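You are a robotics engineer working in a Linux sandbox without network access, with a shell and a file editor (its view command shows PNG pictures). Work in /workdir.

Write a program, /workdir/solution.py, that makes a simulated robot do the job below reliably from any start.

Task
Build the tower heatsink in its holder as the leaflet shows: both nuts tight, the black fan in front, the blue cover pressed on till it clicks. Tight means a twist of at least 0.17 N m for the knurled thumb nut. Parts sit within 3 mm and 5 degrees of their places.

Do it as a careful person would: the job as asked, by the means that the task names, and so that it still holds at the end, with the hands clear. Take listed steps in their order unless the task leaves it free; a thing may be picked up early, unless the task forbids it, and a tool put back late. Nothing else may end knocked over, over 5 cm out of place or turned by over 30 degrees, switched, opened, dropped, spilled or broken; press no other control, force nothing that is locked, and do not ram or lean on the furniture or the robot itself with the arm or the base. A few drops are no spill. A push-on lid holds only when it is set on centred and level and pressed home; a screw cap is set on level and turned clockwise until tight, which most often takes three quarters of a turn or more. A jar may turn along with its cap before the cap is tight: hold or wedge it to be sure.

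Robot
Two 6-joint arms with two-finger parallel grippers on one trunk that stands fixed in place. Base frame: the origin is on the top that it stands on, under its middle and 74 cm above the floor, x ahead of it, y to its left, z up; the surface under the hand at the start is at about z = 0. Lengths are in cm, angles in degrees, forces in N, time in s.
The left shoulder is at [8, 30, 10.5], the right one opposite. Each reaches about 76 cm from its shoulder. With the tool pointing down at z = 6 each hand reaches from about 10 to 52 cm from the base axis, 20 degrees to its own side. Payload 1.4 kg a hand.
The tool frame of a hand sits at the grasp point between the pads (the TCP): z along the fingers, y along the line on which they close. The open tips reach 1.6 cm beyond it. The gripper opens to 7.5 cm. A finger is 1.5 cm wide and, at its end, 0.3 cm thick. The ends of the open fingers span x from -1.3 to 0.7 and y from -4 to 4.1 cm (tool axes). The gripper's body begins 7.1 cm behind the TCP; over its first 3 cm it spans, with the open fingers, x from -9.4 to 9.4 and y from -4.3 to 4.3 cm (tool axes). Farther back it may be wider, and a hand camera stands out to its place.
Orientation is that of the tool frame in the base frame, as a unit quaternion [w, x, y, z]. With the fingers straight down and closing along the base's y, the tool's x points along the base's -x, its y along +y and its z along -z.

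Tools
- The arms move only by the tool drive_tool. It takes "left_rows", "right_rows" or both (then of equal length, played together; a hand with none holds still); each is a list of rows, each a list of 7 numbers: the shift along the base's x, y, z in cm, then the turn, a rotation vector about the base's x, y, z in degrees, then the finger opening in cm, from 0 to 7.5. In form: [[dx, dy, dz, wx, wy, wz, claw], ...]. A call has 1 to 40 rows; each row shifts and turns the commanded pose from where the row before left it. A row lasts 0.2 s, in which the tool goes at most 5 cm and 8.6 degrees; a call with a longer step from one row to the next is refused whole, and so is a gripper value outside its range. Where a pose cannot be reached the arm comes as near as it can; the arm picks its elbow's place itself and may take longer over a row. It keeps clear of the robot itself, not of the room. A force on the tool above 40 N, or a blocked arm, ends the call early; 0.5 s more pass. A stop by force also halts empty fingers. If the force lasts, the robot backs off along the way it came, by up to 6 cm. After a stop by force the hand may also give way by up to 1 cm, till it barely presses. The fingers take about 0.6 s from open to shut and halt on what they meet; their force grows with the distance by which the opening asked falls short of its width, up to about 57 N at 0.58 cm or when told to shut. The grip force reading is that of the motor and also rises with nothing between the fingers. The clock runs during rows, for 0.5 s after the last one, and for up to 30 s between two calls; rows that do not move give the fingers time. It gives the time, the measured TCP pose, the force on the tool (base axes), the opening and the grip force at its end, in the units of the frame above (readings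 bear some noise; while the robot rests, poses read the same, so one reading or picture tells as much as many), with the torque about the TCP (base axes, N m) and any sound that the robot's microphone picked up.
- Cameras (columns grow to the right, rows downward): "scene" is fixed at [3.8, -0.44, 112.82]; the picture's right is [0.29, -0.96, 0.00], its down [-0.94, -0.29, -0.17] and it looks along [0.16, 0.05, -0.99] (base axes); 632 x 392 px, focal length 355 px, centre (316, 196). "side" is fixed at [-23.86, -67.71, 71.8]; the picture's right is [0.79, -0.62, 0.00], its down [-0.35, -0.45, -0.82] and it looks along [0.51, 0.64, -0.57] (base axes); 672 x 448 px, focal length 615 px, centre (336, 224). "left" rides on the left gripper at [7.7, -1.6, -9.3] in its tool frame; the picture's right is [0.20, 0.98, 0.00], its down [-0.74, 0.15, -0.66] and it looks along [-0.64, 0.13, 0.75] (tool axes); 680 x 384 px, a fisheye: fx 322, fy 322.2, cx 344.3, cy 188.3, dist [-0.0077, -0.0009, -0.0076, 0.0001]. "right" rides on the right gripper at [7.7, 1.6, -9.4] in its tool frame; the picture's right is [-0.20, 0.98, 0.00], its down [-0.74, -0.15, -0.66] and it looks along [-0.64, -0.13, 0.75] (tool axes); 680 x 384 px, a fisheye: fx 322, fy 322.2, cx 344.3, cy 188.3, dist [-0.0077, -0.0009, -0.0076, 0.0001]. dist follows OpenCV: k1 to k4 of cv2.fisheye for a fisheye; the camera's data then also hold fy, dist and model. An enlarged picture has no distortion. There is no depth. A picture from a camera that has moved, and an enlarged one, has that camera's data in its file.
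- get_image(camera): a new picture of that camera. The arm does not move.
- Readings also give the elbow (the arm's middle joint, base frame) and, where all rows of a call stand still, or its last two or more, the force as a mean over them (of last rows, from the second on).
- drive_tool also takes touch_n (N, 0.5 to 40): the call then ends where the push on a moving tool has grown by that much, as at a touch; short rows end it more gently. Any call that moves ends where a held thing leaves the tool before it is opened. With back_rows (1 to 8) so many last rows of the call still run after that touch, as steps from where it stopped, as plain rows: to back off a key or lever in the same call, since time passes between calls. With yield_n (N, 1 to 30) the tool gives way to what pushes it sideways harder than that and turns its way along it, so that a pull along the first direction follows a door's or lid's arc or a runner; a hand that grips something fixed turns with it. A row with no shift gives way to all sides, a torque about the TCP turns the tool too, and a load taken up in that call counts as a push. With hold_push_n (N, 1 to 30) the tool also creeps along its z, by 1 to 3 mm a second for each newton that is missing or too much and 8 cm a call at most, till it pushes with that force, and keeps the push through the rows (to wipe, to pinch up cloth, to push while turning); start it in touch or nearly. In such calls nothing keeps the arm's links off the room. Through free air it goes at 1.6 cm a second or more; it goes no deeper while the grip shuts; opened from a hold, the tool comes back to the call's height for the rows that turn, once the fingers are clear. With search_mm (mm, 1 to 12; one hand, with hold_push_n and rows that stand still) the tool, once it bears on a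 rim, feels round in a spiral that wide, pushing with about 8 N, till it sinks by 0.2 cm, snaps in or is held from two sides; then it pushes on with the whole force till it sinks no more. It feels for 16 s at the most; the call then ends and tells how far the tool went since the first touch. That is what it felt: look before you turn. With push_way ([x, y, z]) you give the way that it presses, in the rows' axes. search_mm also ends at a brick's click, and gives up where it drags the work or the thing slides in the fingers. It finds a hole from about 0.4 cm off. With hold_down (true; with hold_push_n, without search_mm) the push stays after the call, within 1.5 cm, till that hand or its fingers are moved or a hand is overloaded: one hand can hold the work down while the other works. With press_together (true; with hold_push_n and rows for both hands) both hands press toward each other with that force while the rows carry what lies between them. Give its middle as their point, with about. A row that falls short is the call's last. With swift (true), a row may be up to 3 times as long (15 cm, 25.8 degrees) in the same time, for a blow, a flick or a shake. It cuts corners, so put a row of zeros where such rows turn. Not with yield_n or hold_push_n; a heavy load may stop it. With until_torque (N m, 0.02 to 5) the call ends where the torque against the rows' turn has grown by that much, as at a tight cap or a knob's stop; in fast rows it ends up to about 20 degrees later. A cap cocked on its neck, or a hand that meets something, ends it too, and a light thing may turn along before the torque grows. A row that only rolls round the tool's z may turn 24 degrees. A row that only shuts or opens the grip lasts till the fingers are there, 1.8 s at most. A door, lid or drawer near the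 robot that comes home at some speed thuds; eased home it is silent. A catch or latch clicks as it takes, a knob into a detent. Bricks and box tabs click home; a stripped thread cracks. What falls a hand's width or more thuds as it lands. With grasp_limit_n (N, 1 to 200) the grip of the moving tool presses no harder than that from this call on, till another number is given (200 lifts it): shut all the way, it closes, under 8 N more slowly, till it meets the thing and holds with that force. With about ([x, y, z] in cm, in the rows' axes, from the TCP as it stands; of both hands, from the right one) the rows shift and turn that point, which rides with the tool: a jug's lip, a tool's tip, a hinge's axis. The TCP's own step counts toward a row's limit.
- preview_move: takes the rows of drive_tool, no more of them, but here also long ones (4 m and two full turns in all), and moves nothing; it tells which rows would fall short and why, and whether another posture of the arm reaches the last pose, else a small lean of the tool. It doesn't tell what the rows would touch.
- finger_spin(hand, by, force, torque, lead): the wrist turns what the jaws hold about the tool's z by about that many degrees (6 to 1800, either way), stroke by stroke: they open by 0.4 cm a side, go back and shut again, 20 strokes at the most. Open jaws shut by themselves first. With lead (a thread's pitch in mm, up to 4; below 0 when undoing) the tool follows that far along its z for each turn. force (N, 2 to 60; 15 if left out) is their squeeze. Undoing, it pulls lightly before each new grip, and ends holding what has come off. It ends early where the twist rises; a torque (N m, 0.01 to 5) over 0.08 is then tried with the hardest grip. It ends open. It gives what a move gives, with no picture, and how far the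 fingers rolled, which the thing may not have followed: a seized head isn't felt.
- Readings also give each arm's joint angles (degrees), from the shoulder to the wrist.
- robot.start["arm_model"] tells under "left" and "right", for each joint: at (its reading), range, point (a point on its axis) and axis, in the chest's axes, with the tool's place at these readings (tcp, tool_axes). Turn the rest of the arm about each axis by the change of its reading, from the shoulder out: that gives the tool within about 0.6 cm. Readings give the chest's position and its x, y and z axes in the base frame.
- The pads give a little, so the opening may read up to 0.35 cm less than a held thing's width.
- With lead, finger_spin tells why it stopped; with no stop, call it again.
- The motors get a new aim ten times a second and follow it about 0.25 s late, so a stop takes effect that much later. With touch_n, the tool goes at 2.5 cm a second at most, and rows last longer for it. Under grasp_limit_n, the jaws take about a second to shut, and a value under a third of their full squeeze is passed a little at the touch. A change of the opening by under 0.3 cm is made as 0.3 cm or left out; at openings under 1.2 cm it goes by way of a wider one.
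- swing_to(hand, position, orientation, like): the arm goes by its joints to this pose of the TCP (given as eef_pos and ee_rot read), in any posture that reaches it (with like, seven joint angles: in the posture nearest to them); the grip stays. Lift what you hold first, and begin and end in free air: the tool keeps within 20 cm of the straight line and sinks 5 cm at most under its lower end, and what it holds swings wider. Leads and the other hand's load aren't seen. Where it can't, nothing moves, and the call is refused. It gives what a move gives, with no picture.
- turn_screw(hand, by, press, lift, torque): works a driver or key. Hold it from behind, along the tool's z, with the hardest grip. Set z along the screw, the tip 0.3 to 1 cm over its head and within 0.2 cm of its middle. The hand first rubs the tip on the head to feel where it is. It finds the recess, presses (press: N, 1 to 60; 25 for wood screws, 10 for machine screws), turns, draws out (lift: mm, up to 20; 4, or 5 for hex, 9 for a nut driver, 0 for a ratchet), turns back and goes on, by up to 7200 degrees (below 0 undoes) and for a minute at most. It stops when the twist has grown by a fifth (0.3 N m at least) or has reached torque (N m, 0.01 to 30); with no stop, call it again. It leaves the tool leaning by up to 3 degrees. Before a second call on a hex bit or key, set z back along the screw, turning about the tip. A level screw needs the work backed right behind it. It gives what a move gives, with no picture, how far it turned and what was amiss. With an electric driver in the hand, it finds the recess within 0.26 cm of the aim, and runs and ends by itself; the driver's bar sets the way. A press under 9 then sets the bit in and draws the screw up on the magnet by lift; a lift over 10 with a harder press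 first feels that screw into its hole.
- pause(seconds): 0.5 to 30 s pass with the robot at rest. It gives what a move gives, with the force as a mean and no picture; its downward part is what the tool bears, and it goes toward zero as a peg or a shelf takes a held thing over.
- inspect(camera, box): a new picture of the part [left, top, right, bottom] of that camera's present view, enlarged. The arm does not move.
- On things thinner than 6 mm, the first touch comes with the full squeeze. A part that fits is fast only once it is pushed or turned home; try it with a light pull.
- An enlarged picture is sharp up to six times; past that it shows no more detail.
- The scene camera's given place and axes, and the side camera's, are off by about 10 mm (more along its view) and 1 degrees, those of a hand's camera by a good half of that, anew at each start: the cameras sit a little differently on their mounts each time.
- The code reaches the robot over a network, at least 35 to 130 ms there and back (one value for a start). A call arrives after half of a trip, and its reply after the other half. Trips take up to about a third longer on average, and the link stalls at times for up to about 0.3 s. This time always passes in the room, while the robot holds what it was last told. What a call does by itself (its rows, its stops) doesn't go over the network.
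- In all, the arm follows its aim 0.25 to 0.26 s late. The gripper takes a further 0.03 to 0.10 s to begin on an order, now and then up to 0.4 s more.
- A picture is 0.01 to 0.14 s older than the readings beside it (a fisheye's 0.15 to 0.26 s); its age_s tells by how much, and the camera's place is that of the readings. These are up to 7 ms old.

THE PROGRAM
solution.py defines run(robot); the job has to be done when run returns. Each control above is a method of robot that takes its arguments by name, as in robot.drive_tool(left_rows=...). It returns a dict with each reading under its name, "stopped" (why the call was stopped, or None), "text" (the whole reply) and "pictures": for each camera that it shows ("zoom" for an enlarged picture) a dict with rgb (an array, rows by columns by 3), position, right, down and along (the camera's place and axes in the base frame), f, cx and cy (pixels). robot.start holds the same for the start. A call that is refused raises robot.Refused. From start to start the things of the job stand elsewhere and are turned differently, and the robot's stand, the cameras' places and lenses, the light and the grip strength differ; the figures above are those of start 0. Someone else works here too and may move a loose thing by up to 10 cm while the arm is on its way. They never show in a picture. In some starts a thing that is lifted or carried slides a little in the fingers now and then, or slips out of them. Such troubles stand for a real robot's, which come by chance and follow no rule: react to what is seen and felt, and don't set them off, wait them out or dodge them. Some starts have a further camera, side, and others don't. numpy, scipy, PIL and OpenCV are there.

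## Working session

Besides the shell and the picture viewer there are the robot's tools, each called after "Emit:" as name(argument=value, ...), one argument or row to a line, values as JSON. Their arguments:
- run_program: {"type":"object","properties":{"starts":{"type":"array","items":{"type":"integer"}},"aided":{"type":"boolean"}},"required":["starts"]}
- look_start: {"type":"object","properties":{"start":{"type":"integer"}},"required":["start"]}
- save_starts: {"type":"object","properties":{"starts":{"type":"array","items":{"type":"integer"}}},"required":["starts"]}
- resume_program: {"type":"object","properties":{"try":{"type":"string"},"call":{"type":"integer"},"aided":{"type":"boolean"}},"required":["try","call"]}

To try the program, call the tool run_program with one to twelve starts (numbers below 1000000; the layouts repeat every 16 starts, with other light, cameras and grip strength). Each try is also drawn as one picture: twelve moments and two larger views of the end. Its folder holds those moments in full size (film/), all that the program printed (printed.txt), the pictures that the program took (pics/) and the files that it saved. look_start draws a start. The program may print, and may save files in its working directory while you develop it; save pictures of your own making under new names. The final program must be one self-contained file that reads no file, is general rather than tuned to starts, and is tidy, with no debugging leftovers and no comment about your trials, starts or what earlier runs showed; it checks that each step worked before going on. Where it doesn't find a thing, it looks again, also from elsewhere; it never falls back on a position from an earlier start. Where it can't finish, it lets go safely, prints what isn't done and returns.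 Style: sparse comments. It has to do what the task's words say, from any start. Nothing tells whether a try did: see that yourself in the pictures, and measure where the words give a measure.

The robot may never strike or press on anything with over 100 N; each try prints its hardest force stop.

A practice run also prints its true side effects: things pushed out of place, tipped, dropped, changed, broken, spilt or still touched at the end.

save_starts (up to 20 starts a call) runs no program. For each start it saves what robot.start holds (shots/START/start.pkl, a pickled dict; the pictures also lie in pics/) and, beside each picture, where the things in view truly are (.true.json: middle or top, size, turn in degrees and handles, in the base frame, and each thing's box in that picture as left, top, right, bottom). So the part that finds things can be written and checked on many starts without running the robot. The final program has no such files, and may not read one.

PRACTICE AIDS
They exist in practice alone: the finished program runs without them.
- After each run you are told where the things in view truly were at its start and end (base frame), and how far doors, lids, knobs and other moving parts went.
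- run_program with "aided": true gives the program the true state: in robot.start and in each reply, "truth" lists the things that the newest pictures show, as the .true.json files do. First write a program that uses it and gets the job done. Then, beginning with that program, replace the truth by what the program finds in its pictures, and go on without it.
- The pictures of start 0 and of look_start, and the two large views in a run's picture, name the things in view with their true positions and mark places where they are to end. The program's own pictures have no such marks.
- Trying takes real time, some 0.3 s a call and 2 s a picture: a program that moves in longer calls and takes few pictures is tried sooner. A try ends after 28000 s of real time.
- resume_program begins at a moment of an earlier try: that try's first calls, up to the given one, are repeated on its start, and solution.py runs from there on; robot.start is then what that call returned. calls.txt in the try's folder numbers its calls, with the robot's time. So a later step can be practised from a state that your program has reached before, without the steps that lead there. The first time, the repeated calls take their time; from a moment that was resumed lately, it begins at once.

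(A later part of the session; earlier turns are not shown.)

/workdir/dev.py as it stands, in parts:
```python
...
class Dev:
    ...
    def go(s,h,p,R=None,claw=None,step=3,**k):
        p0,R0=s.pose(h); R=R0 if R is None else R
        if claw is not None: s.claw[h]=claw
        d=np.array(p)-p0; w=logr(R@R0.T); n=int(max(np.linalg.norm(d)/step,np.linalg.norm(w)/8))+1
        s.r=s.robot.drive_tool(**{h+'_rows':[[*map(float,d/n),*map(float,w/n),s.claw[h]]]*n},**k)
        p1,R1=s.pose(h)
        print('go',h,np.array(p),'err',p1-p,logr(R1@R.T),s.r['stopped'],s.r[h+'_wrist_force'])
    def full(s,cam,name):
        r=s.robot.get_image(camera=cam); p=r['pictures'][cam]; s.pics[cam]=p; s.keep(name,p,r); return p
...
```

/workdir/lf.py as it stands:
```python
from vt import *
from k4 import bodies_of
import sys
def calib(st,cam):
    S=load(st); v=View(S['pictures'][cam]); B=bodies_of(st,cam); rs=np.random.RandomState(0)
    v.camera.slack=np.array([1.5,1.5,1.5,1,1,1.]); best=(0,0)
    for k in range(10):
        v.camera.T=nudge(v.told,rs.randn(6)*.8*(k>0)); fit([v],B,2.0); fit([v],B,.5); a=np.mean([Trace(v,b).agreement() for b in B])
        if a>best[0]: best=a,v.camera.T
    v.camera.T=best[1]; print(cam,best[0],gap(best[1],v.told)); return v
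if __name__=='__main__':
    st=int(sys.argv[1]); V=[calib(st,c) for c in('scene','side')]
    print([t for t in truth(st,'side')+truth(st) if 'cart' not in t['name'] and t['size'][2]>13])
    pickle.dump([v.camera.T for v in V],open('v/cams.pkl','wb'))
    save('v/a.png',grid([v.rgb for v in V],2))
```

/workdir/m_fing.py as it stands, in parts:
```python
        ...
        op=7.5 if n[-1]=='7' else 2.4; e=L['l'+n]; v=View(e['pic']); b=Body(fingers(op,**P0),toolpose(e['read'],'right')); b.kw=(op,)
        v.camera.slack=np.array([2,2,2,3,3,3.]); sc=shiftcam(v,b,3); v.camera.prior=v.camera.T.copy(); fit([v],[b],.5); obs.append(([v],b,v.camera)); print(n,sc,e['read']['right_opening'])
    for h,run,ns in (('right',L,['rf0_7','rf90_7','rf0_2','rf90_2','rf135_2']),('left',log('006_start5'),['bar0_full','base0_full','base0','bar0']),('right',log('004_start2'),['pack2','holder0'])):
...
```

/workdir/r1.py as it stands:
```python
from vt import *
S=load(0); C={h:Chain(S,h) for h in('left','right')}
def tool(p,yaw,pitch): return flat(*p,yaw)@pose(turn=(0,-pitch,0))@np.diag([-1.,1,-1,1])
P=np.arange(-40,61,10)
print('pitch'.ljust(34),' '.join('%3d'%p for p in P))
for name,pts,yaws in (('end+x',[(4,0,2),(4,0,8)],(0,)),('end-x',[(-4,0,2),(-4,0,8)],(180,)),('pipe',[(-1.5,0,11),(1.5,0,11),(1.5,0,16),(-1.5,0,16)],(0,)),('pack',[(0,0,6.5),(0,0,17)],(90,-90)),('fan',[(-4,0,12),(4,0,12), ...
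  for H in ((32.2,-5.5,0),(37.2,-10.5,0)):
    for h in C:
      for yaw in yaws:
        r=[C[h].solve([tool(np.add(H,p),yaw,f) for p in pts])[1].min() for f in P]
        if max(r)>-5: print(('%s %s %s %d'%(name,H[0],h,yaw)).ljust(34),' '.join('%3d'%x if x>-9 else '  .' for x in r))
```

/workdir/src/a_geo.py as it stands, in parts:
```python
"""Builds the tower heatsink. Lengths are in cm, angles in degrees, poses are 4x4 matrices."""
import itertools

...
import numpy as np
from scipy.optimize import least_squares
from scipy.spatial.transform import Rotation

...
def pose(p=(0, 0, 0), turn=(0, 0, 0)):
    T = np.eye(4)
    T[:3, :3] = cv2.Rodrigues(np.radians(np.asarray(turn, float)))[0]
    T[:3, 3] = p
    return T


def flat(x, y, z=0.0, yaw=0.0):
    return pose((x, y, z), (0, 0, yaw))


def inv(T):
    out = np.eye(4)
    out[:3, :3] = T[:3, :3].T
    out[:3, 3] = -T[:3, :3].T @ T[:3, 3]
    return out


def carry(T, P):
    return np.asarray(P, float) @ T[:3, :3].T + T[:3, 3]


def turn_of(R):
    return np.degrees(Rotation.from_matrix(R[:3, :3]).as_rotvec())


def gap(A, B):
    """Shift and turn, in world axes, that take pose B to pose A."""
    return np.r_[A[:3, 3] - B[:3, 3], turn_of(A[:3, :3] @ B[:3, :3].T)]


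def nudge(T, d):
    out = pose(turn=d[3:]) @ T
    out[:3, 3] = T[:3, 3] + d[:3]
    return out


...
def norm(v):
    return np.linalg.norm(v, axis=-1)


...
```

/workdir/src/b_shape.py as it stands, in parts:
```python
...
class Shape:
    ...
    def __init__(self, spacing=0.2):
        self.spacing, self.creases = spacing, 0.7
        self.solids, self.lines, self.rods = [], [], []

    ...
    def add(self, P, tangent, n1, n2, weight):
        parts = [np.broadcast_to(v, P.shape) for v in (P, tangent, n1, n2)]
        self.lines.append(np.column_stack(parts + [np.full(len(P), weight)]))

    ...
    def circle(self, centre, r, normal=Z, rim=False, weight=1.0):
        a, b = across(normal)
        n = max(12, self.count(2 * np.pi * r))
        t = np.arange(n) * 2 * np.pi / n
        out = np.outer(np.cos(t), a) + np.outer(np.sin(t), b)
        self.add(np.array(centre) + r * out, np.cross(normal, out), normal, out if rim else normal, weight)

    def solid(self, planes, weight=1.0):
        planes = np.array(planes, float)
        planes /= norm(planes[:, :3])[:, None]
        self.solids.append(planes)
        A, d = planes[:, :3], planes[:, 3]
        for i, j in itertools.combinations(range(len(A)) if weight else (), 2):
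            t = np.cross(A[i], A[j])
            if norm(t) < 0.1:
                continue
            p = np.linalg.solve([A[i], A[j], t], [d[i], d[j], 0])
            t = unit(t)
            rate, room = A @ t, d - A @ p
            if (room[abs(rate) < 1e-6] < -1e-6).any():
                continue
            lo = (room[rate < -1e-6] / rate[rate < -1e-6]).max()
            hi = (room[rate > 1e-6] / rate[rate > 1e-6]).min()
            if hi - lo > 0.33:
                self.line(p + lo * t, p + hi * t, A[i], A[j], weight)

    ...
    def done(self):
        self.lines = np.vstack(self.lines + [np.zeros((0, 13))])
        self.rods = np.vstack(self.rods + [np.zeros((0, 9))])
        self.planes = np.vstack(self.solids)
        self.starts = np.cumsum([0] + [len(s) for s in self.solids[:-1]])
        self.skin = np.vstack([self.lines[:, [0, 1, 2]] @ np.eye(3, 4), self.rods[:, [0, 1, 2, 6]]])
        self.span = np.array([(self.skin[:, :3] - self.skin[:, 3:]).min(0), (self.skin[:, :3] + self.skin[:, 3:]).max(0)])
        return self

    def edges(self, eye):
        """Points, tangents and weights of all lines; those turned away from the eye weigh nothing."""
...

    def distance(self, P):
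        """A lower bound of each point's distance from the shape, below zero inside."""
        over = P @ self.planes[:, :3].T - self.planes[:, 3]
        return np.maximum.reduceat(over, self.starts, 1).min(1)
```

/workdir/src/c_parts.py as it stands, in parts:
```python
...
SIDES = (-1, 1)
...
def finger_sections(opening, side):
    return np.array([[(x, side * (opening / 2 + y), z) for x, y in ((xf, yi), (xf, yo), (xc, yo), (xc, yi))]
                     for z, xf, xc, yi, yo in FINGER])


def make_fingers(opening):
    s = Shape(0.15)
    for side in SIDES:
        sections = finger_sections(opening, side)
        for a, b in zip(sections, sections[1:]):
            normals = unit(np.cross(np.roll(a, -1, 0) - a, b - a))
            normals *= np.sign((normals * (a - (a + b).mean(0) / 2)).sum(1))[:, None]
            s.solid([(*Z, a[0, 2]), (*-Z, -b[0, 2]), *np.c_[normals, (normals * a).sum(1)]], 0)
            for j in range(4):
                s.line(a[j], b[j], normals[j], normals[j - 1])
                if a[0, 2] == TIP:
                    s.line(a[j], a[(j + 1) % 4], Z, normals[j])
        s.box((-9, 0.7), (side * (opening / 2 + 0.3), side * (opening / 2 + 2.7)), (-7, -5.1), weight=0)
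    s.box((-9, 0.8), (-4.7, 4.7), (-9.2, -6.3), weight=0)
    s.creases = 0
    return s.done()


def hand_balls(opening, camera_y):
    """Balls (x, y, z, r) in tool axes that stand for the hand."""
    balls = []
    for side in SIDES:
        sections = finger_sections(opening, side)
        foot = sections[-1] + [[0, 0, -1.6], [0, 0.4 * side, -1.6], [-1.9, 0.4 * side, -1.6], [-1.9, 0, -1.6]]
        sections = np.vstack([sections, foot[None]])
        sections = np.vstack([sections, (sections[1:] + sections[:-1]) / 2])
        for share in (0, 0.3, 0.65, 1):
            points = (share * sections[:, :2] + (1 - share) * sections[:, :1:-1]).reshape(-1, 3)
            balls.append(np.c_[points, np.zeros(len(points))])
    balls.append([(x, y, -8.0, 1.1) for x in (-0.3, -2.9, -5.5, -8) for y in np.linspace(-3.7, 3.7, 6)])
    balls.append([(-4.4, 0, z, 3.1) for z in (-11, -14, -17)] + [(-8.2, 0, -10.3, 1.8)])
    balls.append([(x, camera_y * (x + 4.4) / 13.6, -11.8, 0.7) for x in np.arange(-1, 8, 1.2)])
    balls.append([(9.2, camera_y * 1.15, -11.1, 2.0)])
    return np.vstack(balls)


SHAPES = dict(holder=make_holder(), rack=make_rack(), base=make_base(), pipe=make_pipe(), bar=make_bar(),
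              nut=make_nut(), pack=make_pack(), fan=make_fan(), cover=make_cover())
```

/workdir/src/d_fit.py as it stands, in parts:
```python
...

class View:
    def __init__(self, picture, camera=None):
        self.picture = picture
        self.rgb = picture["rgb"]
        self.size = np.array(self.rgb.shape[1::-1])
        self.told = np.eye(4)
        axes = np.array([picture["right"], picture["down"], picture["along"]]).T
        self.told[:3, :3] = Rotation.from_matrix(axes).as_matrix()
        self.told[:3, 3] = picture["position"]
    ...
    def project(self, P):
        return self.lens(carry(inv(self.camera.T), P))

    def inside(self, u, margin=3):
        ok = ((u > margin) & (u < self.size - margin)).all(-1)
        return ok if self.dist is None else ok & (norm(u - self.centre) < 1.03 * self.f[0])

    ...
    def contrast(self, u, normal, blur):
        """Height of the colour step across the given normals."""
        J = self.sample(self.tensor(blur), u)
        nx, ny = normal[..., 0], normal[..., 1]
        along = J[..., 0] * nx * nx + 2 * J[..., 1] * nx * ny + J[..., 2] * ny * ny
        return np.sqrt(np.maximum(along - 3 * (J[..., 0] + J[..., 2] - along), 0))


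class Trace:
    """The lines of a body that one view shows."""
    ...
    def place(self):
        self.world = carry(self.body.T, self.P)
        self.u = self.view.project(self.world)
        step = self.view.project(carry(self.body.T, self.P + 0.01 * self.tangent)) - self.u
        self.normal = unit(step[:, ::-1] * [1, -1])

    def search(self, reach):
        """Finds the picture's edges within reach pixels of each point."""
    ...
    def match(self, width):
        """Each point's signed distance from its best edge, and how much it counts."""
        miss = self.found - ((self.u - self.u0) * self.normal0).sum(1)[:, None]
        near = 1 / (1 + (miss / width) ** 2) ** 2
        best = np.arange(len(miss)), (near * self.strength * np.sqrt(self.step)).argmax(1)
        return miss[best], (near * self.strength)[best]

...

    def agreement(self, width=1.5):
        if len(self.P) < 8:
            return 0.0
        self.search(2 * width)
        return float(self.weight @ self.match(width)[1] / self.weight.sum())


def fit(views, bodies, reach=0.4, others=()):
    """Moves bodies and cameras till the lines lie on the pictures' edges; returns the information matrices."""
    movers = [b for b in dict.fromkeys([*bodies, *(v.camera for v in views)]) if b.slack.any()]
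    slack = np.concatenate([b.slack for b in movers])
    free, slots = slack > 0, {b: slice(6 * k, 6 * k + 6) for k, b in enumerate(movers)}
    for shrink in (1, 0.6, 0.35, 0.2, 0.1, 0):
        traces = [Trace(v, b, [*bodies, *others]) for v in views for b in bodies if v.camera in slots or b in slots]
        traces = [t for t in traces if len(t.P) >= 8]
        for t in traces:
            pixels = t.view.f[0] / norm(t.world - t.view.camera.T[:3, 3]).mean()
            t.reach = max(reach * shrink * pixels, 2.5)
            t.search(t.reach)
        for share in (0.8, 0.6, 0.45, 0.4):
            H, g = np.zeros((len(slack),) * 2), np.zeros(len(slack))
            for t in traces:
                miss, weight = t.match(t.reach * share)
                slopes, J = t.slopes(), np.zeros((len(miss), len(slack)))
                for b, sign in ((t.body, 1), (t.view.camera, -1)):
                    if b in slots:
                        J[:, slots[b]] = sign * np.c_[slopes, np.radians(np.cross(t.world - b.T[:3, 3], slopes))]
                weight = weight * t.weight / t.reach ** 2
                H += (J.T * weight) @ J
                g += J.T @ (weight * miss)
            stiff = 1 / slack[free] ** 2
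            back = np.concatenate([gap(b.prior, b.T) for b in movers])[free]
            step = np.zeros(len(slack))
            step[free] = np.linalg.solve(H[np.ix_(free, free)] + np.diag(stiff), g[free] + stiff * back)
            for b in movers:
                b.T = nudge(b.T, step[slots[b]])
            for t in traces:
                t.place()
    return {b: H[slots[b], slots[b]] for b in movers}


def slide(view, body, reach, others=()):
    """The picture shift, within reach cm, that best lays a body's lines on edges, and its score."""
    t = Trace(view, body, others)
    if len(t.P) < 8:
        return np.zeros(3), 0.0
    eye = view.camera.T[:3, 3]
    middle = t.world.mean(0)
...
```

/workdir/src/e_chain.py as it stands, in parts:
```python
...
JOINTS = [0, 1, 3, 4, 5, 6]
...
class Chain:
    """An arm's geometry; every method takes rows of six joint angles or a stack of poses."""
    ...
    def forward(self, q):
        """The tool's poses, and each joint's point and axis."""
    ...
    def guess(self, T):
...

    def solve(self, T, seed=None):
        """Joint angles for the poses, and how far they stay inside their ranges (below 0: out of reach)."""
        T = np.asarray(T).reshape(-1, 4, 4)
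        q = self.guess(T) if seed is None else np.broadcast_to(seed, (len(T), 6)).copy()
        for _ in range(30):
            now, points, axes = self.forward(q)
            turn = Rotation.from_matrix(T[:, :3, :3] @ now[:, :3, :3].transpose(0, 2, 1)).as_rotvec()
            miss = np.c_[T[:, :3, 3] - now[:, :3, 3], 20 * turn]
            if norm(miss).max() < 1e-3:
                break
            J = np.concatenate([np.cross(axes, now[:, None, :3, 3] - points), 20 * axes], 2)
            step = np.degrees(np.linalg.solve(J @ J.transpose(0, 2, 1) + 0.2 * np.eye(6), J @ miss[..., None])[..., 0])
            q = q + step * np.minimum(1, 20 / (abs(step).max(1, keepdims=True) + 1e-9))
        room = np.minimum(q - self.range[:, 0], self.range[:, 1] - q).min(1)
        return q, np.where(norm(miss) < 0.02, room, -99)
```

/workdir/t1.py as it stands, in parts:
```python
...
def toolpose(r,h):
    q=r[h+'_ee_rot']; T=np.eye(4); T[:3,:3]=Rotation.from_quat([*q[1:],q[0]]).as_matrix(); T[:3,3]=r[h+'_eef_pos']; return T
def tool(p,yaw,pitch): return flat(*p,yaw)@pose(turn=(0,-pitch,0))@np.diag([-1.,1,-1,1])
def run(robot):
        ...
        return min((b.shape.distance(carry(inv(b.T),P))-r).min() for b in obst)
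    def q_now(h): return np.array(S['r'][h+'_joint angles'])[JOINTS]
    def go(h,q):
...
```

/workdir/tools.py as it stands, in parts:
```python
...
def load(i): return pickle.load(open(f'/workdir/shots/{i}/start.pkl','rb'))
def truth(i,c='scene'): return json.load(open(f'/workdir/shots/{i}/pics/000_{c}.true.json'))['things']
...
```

```bash
cd /workdir && mkdir -p old dev && cp -r src old/src0 && mv k[1-5].py m_*.py kin.py dev.py rect.py t1.py t2.py lf.py r1.py r2.py old/ && python3 - <<'EOF'
import re
def sub(f,a,b,n=1):
    s=open(f).read(); assert a in s,(f,a); open(f,'w').write(s.replace(a,b) if n==0 else s.replace(a,b,n))
f='src/a_geo.py'
sub(f,'''from scipy.optimize import least_squares
''','''from scipy.sparse.csgraph import dijkstra
''')
sub(f,'''    return np.degrees(Rotation.from_matrix(R[:3, :3]).as_rotvec())''','''    return Rotation.from_matrix(R[..., :3, :3]).as_rotvec(degrees=True)''')
sub(f,'''    return np.r_[A[:3, 3] - B[:3, 3], turn_of(A[:3, :3] @ B[:3, :3].T)]''','''    turn = turn_of(A[..., :3, :3] @ B[..., :3, :3].swapaxes(-1, -2))
    return np.concatenate([A[..., :3, 3] - B[..., :3, 3], turn], -1)''')
sub(f,'''    out = pose(turn=d[3:]) @ T
    out[:3, 3] = T[:3, 3] + d[:3]
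    return out
''','''    d = np.array(d, float)
    out = np.broadcast_to(T, np.broadcast_shapes(T.shape, d.shape[:-1] + (4, 4))).copy()
    out[..., :3, :3] = Rotation.from_rotvec(d[..., 3:], degrees=True).as_matrix() @ out[..., :3, :3]
    out[..., :3, 3] += d[..., :3]
    return out


def raised(T, height):
    return pose((0, 0, height)) @ T


def tool_at(p, yaw=0.0, pitch=0.0):
    """Fingers down with the camera toward -x, leant by pitch toward the camera, then turned by yaw."""
    return flat(*p, yaw) @ pose(turn=(0, -pitch, 0)) @ np.diag([-1.0, 1, -1, 1])


def spread(slack, axes=None):
    """Covariance of a pose that may be off by slack along and about the given axes."""
    R = np.eye(6) if axes is None else np.kron(np.eye(2), axes[:3, :3])
    return R @ np.diag(np.square(slack) + 1e-8) @ R.T


def lever(offset):
    """Maps a pose's shift and turn to those of a point that rides with it at the offset."""
    A = np.eye(6)
    A[:3, 3:] = np.radians(np.cross(np.eye(3), offset)).T
    return A
''')
sub(f,'''    return np.asarray(P, float) @ T[:3, :3].T + T[:3, 3]''','''    P = np.asarray(P, float) @ T[..., :3, :3].swapaxes(-1, -2)
    return P + (T[:3, 3] if T.ndim == 2 else T[:, None, :3, 3])''')
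f='src/b_shape.py'
sub(f,'''        self.solids, self.lines, self.rods = [], [], []''','''        self.solids, self.lines, self.rods, self.corners = [], [], [], []''')
sub(f,'''        for i, j in itertools.combinations(range(len(A)) if weight else (), 2):''','''        trios = np.array(list(itertools.combinations(range(len(A)), 3)))
        trios = trios[abs(np.linalg.det(A[trios])) > 1e-3]
        corners = np.linalg.solve(A[trios], d[trios][..., None])[..., 0]
        self.corners.append(corners[(corners @ A.T < d + 1e-6).all(1)])
        for i, j in itertools.combinations(range(len(A)) if weight else (), 2):''')
sub(f,'''        self.skin = np.vstack([self.lines[:, [0, 1, 2]] @ np.eye(3, 4), self.rods[:, [0, 1, 2, 6]]])
        self.span = np.array([(self.skin[:, :3] - self.skin[:, 3:]).min(0), (self.skin[:, :3] + self.skin[:, 3:]).max(0)])
''','''        corners = np.vstack(self.corners)
        self.low, self.high = corners.min(0), corners.max(0)
        self.frame = np.array(list(itertools.product(*zip(self.low, self.high))))
        skin = np.vstack([corners, self.lines[:, :3], self.rods[:, :3]])
        self.skin = skin[np.unique(np.floor(skin / 0.9), axis=0, return_index=True)[1]]
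''')
sub(f,'''    def distance(self, P):
        """A lower bound of each point's distance from the shape, below zero inside."""
        over = P @ self.planes[:, :3].T - self.planes[:, 3]
        return np.maximum.reduceat(over, self.starts, 1).min(1)
''','''    def distance(self, P, within):
        """A lower bound of each point's distance from the shape; it is tight only within the given distances."""
        out = norm(np.maximum(np.maximum(self.low - P, P - self.high), 0))
        near = out < within
        if near.any():
            over = P[near] @ self.planes[:, :3].T - self.planes[:, 3]
            over = np.maximum.reduceat(over, self.starts, 1).min(1)
            out[near] = np.where(over < 0, over, np.maximum(over, out[near]))
        return out
''')
f='src/c_parts.py'
s=open(f).read()
a=s.index('def hand_balls'); b=s.index('SHAPES =')
s=s[:a]+'''def hand_balls(opening, camera_y):
    """Balls (x, y, z, r) in tool axes that stand for the hand."""
    balls = []
    for side in SIDES:
        sections = finger_sections(opening, side)
        foot = sections[-1] + [[0, 0, -1.6], [0, 0.4 * side, -1.6], [-1.9, 0.4 * side, -1.6], [-1.9, 0, -1.6]]
        sections = np.vstack([sections, foot[None]])
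        for section in np.vstack([sections, (sections[2:] + sections[1:-1]) / 2]):
            for share in np.linspace(0, 1, int(np.ptp(section[:, 0]) / 1.1) + 2):
                balls += [(*p, 0) for p in share * section[:2] + (1 - share) * section[:1:-1]]
    balls += [(x, y, -8.0, 1.1) for x in (-0.3, -2.9, -5.5, -8) for y in np.linspace(-3.7, 3.7, 6)]
    balls += [(-4.4, 0, z, 3.1) for z in (-11, -14, -17)] + [(-8.2, 0, -10.3, 1.8)]
    balls += [(x, camera_y * (x + 4.4) / 13.6, -11.8, 0.7) for x in np.arange(-1, 8, 1.2)]
    return np.array(balls + [(9.2, camera_y * 1.15, -11.1, 2.0)])


'''+s[b:]
s=s.replace('''def make_fingers(opening):''','''@functools.cache
def make_fingers(opening):''').replace('''def hand_balls(''','''@functools.cache
def hand_balls(''')
open(f,'w').write(s)
sub('src/a_geo.py','import itertools','import functools\nimport itertools')
f='src/d_fit.py'
s=open(f).read()
a=s.index('FREE = '); b=s.index('class View')
s=s[:a]+'''ON_TABLE = spread((3, 3, 0, 0, 0, 20))


class Body:
    """A shape or a camera at a pose; doubt is that pose's covariance, or None where it is taken as known."""

    def __init__(self, shape, T, doubt=None):
        self.shape = shape
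        self.expect(T, doubt)

    def expect(self, T, doubt=None):
        self.T, self.prior, self.doubt, self.rest = T.copy(), T.copy(), doubt, doubt

    def corners(self):
        return carry(self.T, self.shape.frame)


'''+s[b:]
a=s.index('def fit(')
s=s[:a]+'''def fit(views, bodies, reach=0.4, others=()):
    """Moves doubtful bodies and cameras till the lines lie on the pictures' edges; rest is the doubt that is left."""
    movers = [b for b in dict.fromkeys([*bodies, *(v.camera for v in views)]) if b.doubt is not None]
    slots, n = {b: slice(6 * k, 6 * k + 6) for k, b in enumerate(movers)}, 6 * len(movers)
    stiff = np.zeros((n, n))
    for b in movers:
        stiff[slots[b], slots[b]] = np.linalg.inv(b.doubt)
    for shrink in (1, 0.6, 0.35, 0.2, 0.1, 0):
        traces = [Trace(v, b, [*bodies, *others]) for v in views for b in bodies if v.camera in slots or b in slots]
        traces = [t for t in traces if len(t.P) >= 8]
        for t in traces:
            t.reach = max(reach * shrink * t.view.pixels(t.world.mean(0)), 2.5)
            t.search(t.reach)
        for share in (0.8, 0.6, 0.45, 0.4):
            H, g = stiff.copy(), stiff @ np.concatenate([gap(b.prior, b.T) for b in movers])
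            for t in traces:
                miss, weight = t.match(t.reach * share)
                slopes, J = t.slopes(), np.zeros((len(miss), n))
                for b, sign in ((t.body, 1), (t.view.camera, -1)):
                    if b in slots:
                        J[:, slots[b]] = sign * np.c_[slopes, np.radians(np.cross(t.world - b.T[:3, 3], slopes))]
                weight = weight * t.weight / t.reach ** 2
                H += (J.T * weight) @ J
                g += J.T @ (weight * miss)
            step = np.linalg.solve(H, g)
            for b in movers:
                b.T = nudge(b.T, step[slots[b]])
            for t in traces:
                t.place()
    rest = np.linalg.inv(H)
    for b in movers:
        b.rest = rest[slots[b], slots[b]]


def agreement(views, body, others=()):
    """The share of a body's visible lines that lie on edges."""
    traces = [t for t in (Trace(v, body, others) for v in views) if len(t.P) >= 8]
    for t in traces:
        t.search(3)
    return sum(t.weight @ t.match(1.5)[1] for t in traces) / (sum(t.weight.sum() for t in traces) + 5)


def hunt(view, shape, T, radius, yaws=(0,), keep=3, plane=(X, Y), others=()):
    """Poses near T, shifted in a plane and turned about z, that lay a shape's lines on edges; the best first."""
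    pixels = view.pixels(T[:3, 3])
    step = max(2.5 / pixels, radius / 18)
    span = np.arange(-(radius // step), radius // step + 1) * step
    shifts = np.array([(a, b) for a in span for b in span if a * a + b * b <= radius ** 2]) @ np.array(plane)
    blur = min(max(1, round(0.45 * step * pixels)), 6)
    scores = np.zeros((len(yaws), len(shifts)))
    for k, yaw in enumerate(yaws):
        t = Trace(view, Body(shape, T @ flat(0, 0, 0, yaw)), others)
        if len(t.P) >= 8:
            some = slice(None, None, len(t.P) // 160 + 1)
            c = view.contrast(view.project(t.world[some] + shifts[:, None]), t.normal[some], blur)
            scores[k] = (c ** 2 / (c ** 2 + 20 ** 2)) @ t.weight[some] / (t.weight[some].sum() + 5)
    found = []
    for _ in range(keep):
        k, i = np.unravel_index(scores.argmax(), scores.shape)
        found.append(pose(shifts[i]) @ T @ flat(0, 0, 0, yaws[k]))
        scores[np.ix_(abs(np.subtract(yaws, yaws[k])) < 25, norm(shifts - shifts[i]) < 2.5 * step)] = -1
    return found, step
'''
a=s.index('    def agreement(self'); b=s.index('def fit(')
s=s[:a].rstrip()+'\n\n\n'+s[b:]
s=s.replace('''    def inside(self''','''    def pixels(self, point):
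        """Pixels per cm at a point."""
        return self.f[0] / norm(point - self.camera.T[:3, 3])

    def inside(self''')
open(f,'w').write(s)
f='src/e_chain.py'
s=open(f).read()
a=s.index('    def solve(')
s=s[:a]+'''    def solve(self, T, seed):
        """Joint angles for the poses, and whether they reach them."""
        q = np.broadcast_to(seed, (len(T), 6)).copy()
        busy = np.arange(len(T))
        for _ in range(25):
            now, points, axes = self.forward(q[busy])
            miss = gap(T[busy], now) * np.repeat([1, np.radians(20)], 3)
            J = np.concatenate([np.cross(axes, now[:, None, :3, 3] - points), 20 * axes], 2)
            step = np.degrees(np.linalg.solve(J @ J.swapaxes(1, 2) + 0.2 * np.eye(6), J @ miss[..., None])[..., 0])
            q[busy] += step * np.minimum(1, 20 / (abs(step).max(1, keepdims=True) + 1e-9))
            busy = busy[norm(miss) > 0.01]
            if not len(busy):
                break
        return q, ~np.isin(np.arange(len(T)), busy)

    def room(self, q):
        return np.minimum(q - self.range[:, 0], self.range[:, 1] - q).min(-1)
'''
open(f,'w').write(s)
EOF
cat > src/f_arm.py <<'EOF'

# ---------------------------------------------------------------- an arm

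class Trouble(Exception):
    """A step can't go on as planned."""


# How far an arm may be off its readings: joint zeros, sag, foot, tool, and a part that holds only nearby.
ERRORS = np.r_[2, 1.5, 1.5, 3, 3, 3, 0.7, 0.7, 0.7, 2.5, 2.5, 0.15, 0.5, 0.7, 1.5,
               0.1, 0.1, 0.1, 0.15, 0.15, 0.15, 0.06, 0.06, 0.06, 0.15, 0.15, 0.15]
NEARBY = slice(21, 27)
MOUNT = (0.3, 0.3, 0.3, 0.35, 0.35, 0.35)
JITTER = spread((0.03, 0.03, 0.03, 0.1, 0.1, 0.1))
OPEN, ROOM = 7.5, 3.0


class Arm:
    """Moves a hand in the room's frame, and learns from its camera how the readings differ from the truth."""

    def __init__(self, robot, side, obstacles):
        self.robot, self.side, self.obstacles = robot, side, obstacles
        self.chain = Chain(robot.start, side)
        self.errors, self.doubt = np.zeros(len(ERRORS)), np.diag(ERRORS ** 2)
        self.claw, self.held, self.grip, self.other = OPEN, None, None, None
        self.take_in(robot.start)
        self.learnt_at = self.q
        self.mount = inv(self.read) @ View(robot.start["pictures"][side]).told

    def take_in(self, reply):
        w, *v = reply[self.side + "_ee_rot"]
        self.read = pose(reply[self.side + "_eef_pos"], Rotation.from_quat([*v, w]).as_rotvec(degrees=True))
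        self.q = self.chain.solve(self.read[None], np.array(reply[self.side + "_joint angles"])[JOINTS])[0][0]
        self.opening = reply[self.side + "_opening"]
        self.force = np.array(reply.get(self.side + "_mean force", reply[self.side + "_wrist_force"]))

    # -------- the model

    def model(self, q):
        """True tool poses for motor angles, their slopes against the errors, and the joints' places."""
        T, points, axes = self.chain.forward(q + self.errors[:6])
        n, tcp, R = len(T), T[:, None, :3, 3], T[:, :3, :3]
        joints = np.concatenate([np.radians(np.cross(axes, tcp - points)), axes], 2).swapaxes(1, 2)
        weight = (np.cross(carry(T, [(-3, 0, -9)]) - points, -Z) * axes).sum(2) / [1, 30, 30, 15, 1, 1]
        foot, tool = np.tile(np.eye(6), (n, 1, 1)), np.zeros((n, 6, 6))
        foot[:, :3, 3:] = np.radians(np.cross(np.eye(3), tcp - points[:, :1])).swapaxes(1, 2)
        tool[:, :3, :3] = tool[:, 3:, 3:] = R
        slopes = np.concatenate([joints, (joints * weight[:, None])[:, :, 1:4], foot, tool,
                                 np.broadcast_to(np.eye(6), (n, 6, 6))], 2)
        return nudge(T, slopes[:, :, 6:] @ self.errors[6:]), slopes, points + self.errors[9:12]

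    @property
    def T(self):
        return self.model(self.q)[0][0]

    def solve(self, T, seed=None):
        """Motor angles for true poses, and the degrees they keep from their limits (below 0: out of reach)."""
        T = np.reshape(T, (-1, 4, 4))
        q = self.chain.guess(T) if seed is None else np.broadcast_to(seed, (len(T), 6))
        for _ in range(3):
            rest = self.model(q)[1][:, :, 6:] @ self.errors[6:]
            q, reached = self.chain.solve(nudge(T, -rest), q + self.errors[:6])
            q = q - self.errors[:6]
        return q, np.where(reached, self.chain.room(q), -99)

    # -------- the camera

    def camera(self):
        fade = np.exp(-norm(self.q - self.learnt_at) / 40)
        self.learnt_at = self.q
        self.errors[NEARBY] *= fade
        self.doubt[NEARBY] *= fade
        self.doubt[:, NEARBY] *= fade
        self.doubt[NEARBY, NEARBY] += np.diag(ERRORS[NEARBY] ** 2) * (1 - fade ** 2)
        (T,), (slopes,), _ = self.model(self.q)
        A = lever(T[:3, :3] @ self.mount[:3, 3])
        self.slopes = A @ slopes
        return Body(None, T @ self.mount, self.slopes @ self.doubt @ self.slopes.T + A @ JITTER @ A.T)

    def learn(self, camera):
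        gain = self.doubt @ self.slopes.T @ np.linalg.inv(camera.doubt)
        self.errors += gain @ gap(camera.T, camera.prior)
        self.doubt -= gain @ (camera.doubt - camera.rest) @ gain.T

    def look(self, *details, wide=True):
        """A wide view, and an enlarged one of each group of points."""
        camera = self.camera()
        views = [View(self.robot.get_image(camera=self.side)["pictures"][self.side], camera)] if wide else []
        lens = View(self.robot.start["pictures"][self.side], camera)
        for points in details:
            u = np.clip(lens.project(points), 0, lens.size)
            half = np.clip(np.ptp(u, axis=0).max() / 2 + 12, 70, lens.size[1] / 2)
            middle = np.clip((u.min(0) + u.max(0)) / 2, half, lens.size - half)
            box = [int(v) for v in (*(middle - half), *(middle + half))]
            views.append(View(self.robot.inspect(camera=self.side, box=box)["pictures"]["zoom"], camera))
        for view in views:
            view.screens = [(make_fingers(round(self.opening, 1)), inv(self.mount))]
        return views

    # -------- keeping clear

    def balls(self, q, opening=None):
        T, _, points = self.model(q)
        balls = hand_balls(round(self.opening if opening is None else opening, 1), round(self.mount[1, 3], 1))
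        if self.held:
            balls = np.vstack([balls, carry(self.grip, self.held.shape.skin) @ np.eye(3, 4)])
        links = [points[:, k] + share * (points[:, k + 1] - points[:, k])
                 for k, shares in ((1, (0.5, 0.75, 1)), (2, (0.25, 0.5, 0.75, 1)), (3, (1,))) for share in shares]
        radii = np.r_[balls[:, 3], 5, 5, 5, 6, 6, 5, 4.5, 4.5]
        return np.concatenate([carry(T, balls[:, :3]), np.stack(links, 1)], 1), radii

    def clearance(self, q, opening=None, spare=(), other=True):
        """For each posture, the distance of the arm and its load from all else, up to 3 cm."""
        P, radii = self.balls(q, opening)
        least = np.full(len(P), 3.0)
        points, radii = P.reshape(-1, 3), np.tile(radii, len(P))
        for body in self.obstacles():
            if body is not self.held and body not in spare:
                distance = body.shape.distance(carry(inv(body.T), points), radii + 3) - radii
                least = np.minimum(least, distance.reshape(len(P), -1).min(1))
        if other:
            (centres,), sizes = self.other.balls(self.other.q)
            keep = (sizes > 0) | (np.arange(len(sizes)) % 6 == 0)
            for centre, size in zip(centres[keep], sizes[keep]):
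                if norm(P[:, 0] - centre).min() < 25 or size > 4:
                    least = np.minimum(least, (norm(points - centre) - radii - size - 1).reshape(len(P), -1).min(1))
        return least

    def between(self, a, b, pace):
        """Postures from a to b, at most pace cm and twice as many degrees apart."""
        steps = np.diff(self.chain.forward(np.linspace(a, b, 9))[0], axis=0)
        length = max(norm(steps[:, :3, 3]).max(), np.degrees(norm(steps[:, :3, :3]).max()) / 2)
        return np.linspace(a, b, int(8 * length / pace) + 2)[1:]

    def route(self, goal):
        ends = np.array([self.q, goal])
        places, slack = self.model(ends)[0], np.minimum(self.clearance(ends), 2.5)

        def clear(q):
            away = [gap(self.model(q)[0], T) for T in places]
            need = np.min([s - 0.3 - 0.2 * s + 0.25 * (norm(d[:, :3]) + norm(d[:, 3:]) / 6)
                           for s, d in zip(slack, away)], 0)
            return self.clearance(q) > np.minimum(need, 2.5)

        if clear(self.between(*ends, 2)).all():
            return [goal]
        chance = np.random.default_rng(0)
        lifts = [(0, -a, -b, -c, 0, 0) for a, b, c in ((5, 3, 0), (10, 8, 0), (15, 15, 10), (25, 10, 10), (30, -15, 15))]
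        nodes = [self.solve([raised(T, h) for h in (2, 5, 9, 14)], q)[0] for T, q in zip(places, ends)]
        nodes += [q + lifts for q in np.linspace(*ends, 3)]
        for count in (60, 300):
            nodes.append(ends[0] + chance.choice([0, 0.5, 1], (count, 1)) * (goal - ends[0]) + lifts[1]
                         + chance.normal(size=(count, 6)) * chance.uniform(4, 28, (count, 1)))
            q = np.vstack(nodes)
            q = q[(self.chain.room(q) > ROOM) & (q[:, 2] < 150)]
            q = np.vstack([ends, q[clear(q)]]) if len(q) else ends
            cost, checked = norm((q[:, None] - q) * [1.5, 1.5, 1, 0.6, 0.5, 0.4]) + 5, set()
            for _ in range(250):
                length, before = dijkstra(cost, indices=1, return_predecessors=True)
                if np.isinf(length[0]):
                    break
                path = [0]
                while path[-1] != 1:
                    path.append(before[path[-1]])
                for edge in zip(path, path[1:]):
                    if edge not in checked and not clear(self.between(*q[list(edge)], 2)).all():
                        cost[edge] = cost[edge[::-1]] = 0
                        break
                    checked.add(edge)
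                else:
                    return q[path[1:]]
        raise Trouble(f"the {self.side} arm finds no free way")

    # -------- moving

    def drive(self, steps, claws=None, **options):
        """Plays steps of the commanded pose; tells why they were stopped, if they were."""
        rows = np.c_[steps, np.broadcast_to(self.claw if claws is None else claws, len(steps))].tolist()
        for k in range(0, len(rows), 40):
            self.reply = self.robot.drive_tool(**{self.side + "_rows": rows[k:k + 40]}, **options)
            self.claw = rows[k:k + 40][-1][6]
            self.take_in(self.reply)
            if self.reply["stopped"]:
                return self.reply["stopped"]
        return None

    def follow(self, q, **options):
        T = self.chain.forward(np.vstack([self.q, q]))[0]
        return self.drive(gap(T[1:], T[:-1]), **options)

    def swing(self, goal):
        stops = np.vstack([self.q, *self.route(goal)])
        pace = 2.5 if self.held else 3.8
        if self.follow(np.vstack([self.between(a, b, pace) for a, b in zip(stops, stops[1:])])):
            raise Trouble(f"the {self.side} arm met something on its way")

    def go(self, T, within=0.15):
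        (q,), (room,) = self.solve(T)
        if room < 0.5:
            raise Trouble(f"the {self.side} arm can't reach its goal")
        self.swing(q)
        self.settle(T, within)

    def line(self, T, pace=1.0, **options):
        now = self.T
        way = gap(T, now)
        count = int(max(norm(way[:3]), norm(way[3:]) / 3) / pace) + 1
        q, room = self.solve(nudge(now, np.linspace(0, way, count + 1)[1:]), self.q)
        if room.min() < -5:
            raise Trouble(f"the {self.side} arm can't reach its goal")
        return self.follow(q, **options)

    def settle(self, T, within=0.05, tries=6):
        for _ in range(tries):
            miss = gap(T, self.T)
            if max(norm(miss[:3]), norm(miss[3:]) / 6) < within:
                return True
            self.line(T)
        return False

    def jaws(self, opening, **options):
        self.drive(np.zeros((2, 6)), opening, **options)
EOF
cat > vt.py <<'EOF'
import glob,sys,time
from tools import *
for f in sorted(glob.glob('/workdir/src/[a-y]_*.py')): exec(compile(open(f).read(),f,'exec'))
np.set_printoptions(precision=2,suppress=True,linewidth=200)
exec(open('/workdir/dev/draw.py').read())
class Fake:
    def __init__(s,st): s.start=load(st)
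EOF
cat > dev/draw.py <<'EOF'
def overlay(view,bodies,s=1,others=(),crop=None):
    o=cv2.resize(view.rgb,None,fx=s,fy=s,interpolation=cv2.INTER_CUBIC) if s!=1 else view.rgb.copy()
    U=[]
    for b in bodies:
        t=Trace(view,b,[*bodies,*others])
        if len(t.P)<2: continue
        t.search(3); m,w=t.match(1.5); U.append(t.u)
        for u,k in zip(t.u,w):
            cv2.circle(o,tuple(((u*s-.5)*16).astype(int).tolist()),12,(255,0,255) if k>.3 else (255,255,0) if k>.1 else (0,0,255),-1,cv2.LINE_AA,4)
    if crop and U:
        u=U[-1]*s; lo=np.maximum(u.min(0)-crop,0).astype(int); hi=(u.max(0)+crop).astype(int); o=o[lo[1]:hi[1],lo[0]:hi[0]]
    return o
def fitsize(o,n):
    k=n/max(o.shape[:2]); return cv2.resize(o,None,fx=k,fy=k,interpolation=cv2.INTER_AREA if k<1 else cv2.INTER_CUBIC)
EOF
cat > dev/park.py <<'EOF'

import pickle
def run(robot):
    arms=[Arm(robot,s,lambda:[]) for s in('left','right')]; arms[0].other,arms[1].other=arms[::-1]
    L={'start':robot.start}
    for a in arms:
        T=a.T; print(a.line(tool_at(T[:3,3]+[-1,0,8],0,22),2)); 
        L[a.side]=[v.picture for v in a.look()]
        q=np.array([-100,10,80,55,90,0.]); a.follow(np.vstack([a.between(a.q,q*[0,1,1,1,1,1],3.8),a.between(q*[0,1,1,1,1,1],q,3.8)])); print(a.q,a.T[:3,3],a.reply['stopped'])
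        L[a.side]+=[v.picture for v in a.look()]
    r=robot.get_image(camera='scene'); print(list(r)); v=View(r['pictures']['scene']); L['scene']=v.picture; L['truth']=r.get('truth'); L['tiles']=[]
    for x in(18,50):
        for y in(-36,-12,12,34):
            p=np.array([x,y,0.]); u=v.project(p); h=v.pixels(p)*23; half=np.array([h*632/392,h]); 
            u=np.clip(u,half,v.size-half)
            L['tiles'].append(robot.inspect(camera='scene',box=[int(k) for k in(*(u-half),*(u+half))])['pictures']['zoom'])
    pickle.dump(L,open('log.pkl','wb'))
EOF
cat src/[a-y]_*.py dev/park.py > solution.py; python3 -c "
from vt import *
R=Fake(0); arms=[Arm(R,s,lambda:[]) for s in('left','right')]; arms[0].other,arms[1].other=arms[::-1]
for a in arms: print(a.q,a.model(np.array([-100,10,80,55,90,0.]))[0][0][:3,3], a.solve(tool_at(a.T[:3,3]+[-1,0,8],0,22)), a.clearance(a.q))
"
```

```text
[ 0.29  4.19 96.49 79.44 89.65  0.51] [-1.18 70.62 20.29] (array([[  0.7 , -14.06,  94.5 ,  77.57,  90.26,   0.65]]), array([10.43])) [3.]
[ 0.27 24.87 72.69 82.55 89.77  0.15] [ -1.17 -70.65  20.29] (array([[ 0.44,  4.29, 80.35, 73.35, 90.17,  0.41]]), array([14.65])) [3.]
```

```bash
cd /workdir && python3 -c "
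from vt import *
R=Fake(0); a=Arm(R,'left',lambda:[])
for q in ([-90,-10,105,65],[-90,-15,105,78],[-90,-20,110,75],[-90,0,100,70],[-90,-10,100,78]):
    T,_,P=a.model(np.array(q+[90,0.])); print(q,T[0][:3,3],P[0,2],P[0,3])
"; sed -i 's/\[-100,10,80,55,90,0.\]/[-90,-10,100,76,90,0.]/' dev/park.py; cat src/[a-y]_*.py dev/park.py > solution.py
```

```text
[-90, -10, 105, 65] [ 5.99 56.42 16.26] [ 6.  27.4 36.5] [ 6.   52.34 40.34]
[-90, -15, 105, 78] [ 5.99 50.34 17.58] [ 6.   25.15 36.  ] [ 6.   49.66 42.  ]
[-90, -20, 110, 75] [ 5.99 49.43 16.96] [ 6.   22.96 35.31] [ 6.   47.46 41.31]
[-90, 0, 100, 70] [ 5.99 57.   14.13] [ 6.   31.99 36.9 ] [ 6.   57.16 38.56]
[-90, -10, 100, 78] [ 5.99 52.59 18.08] [ 6.  27.4 36.5] [ 6.   51.91 42.5 ]
```

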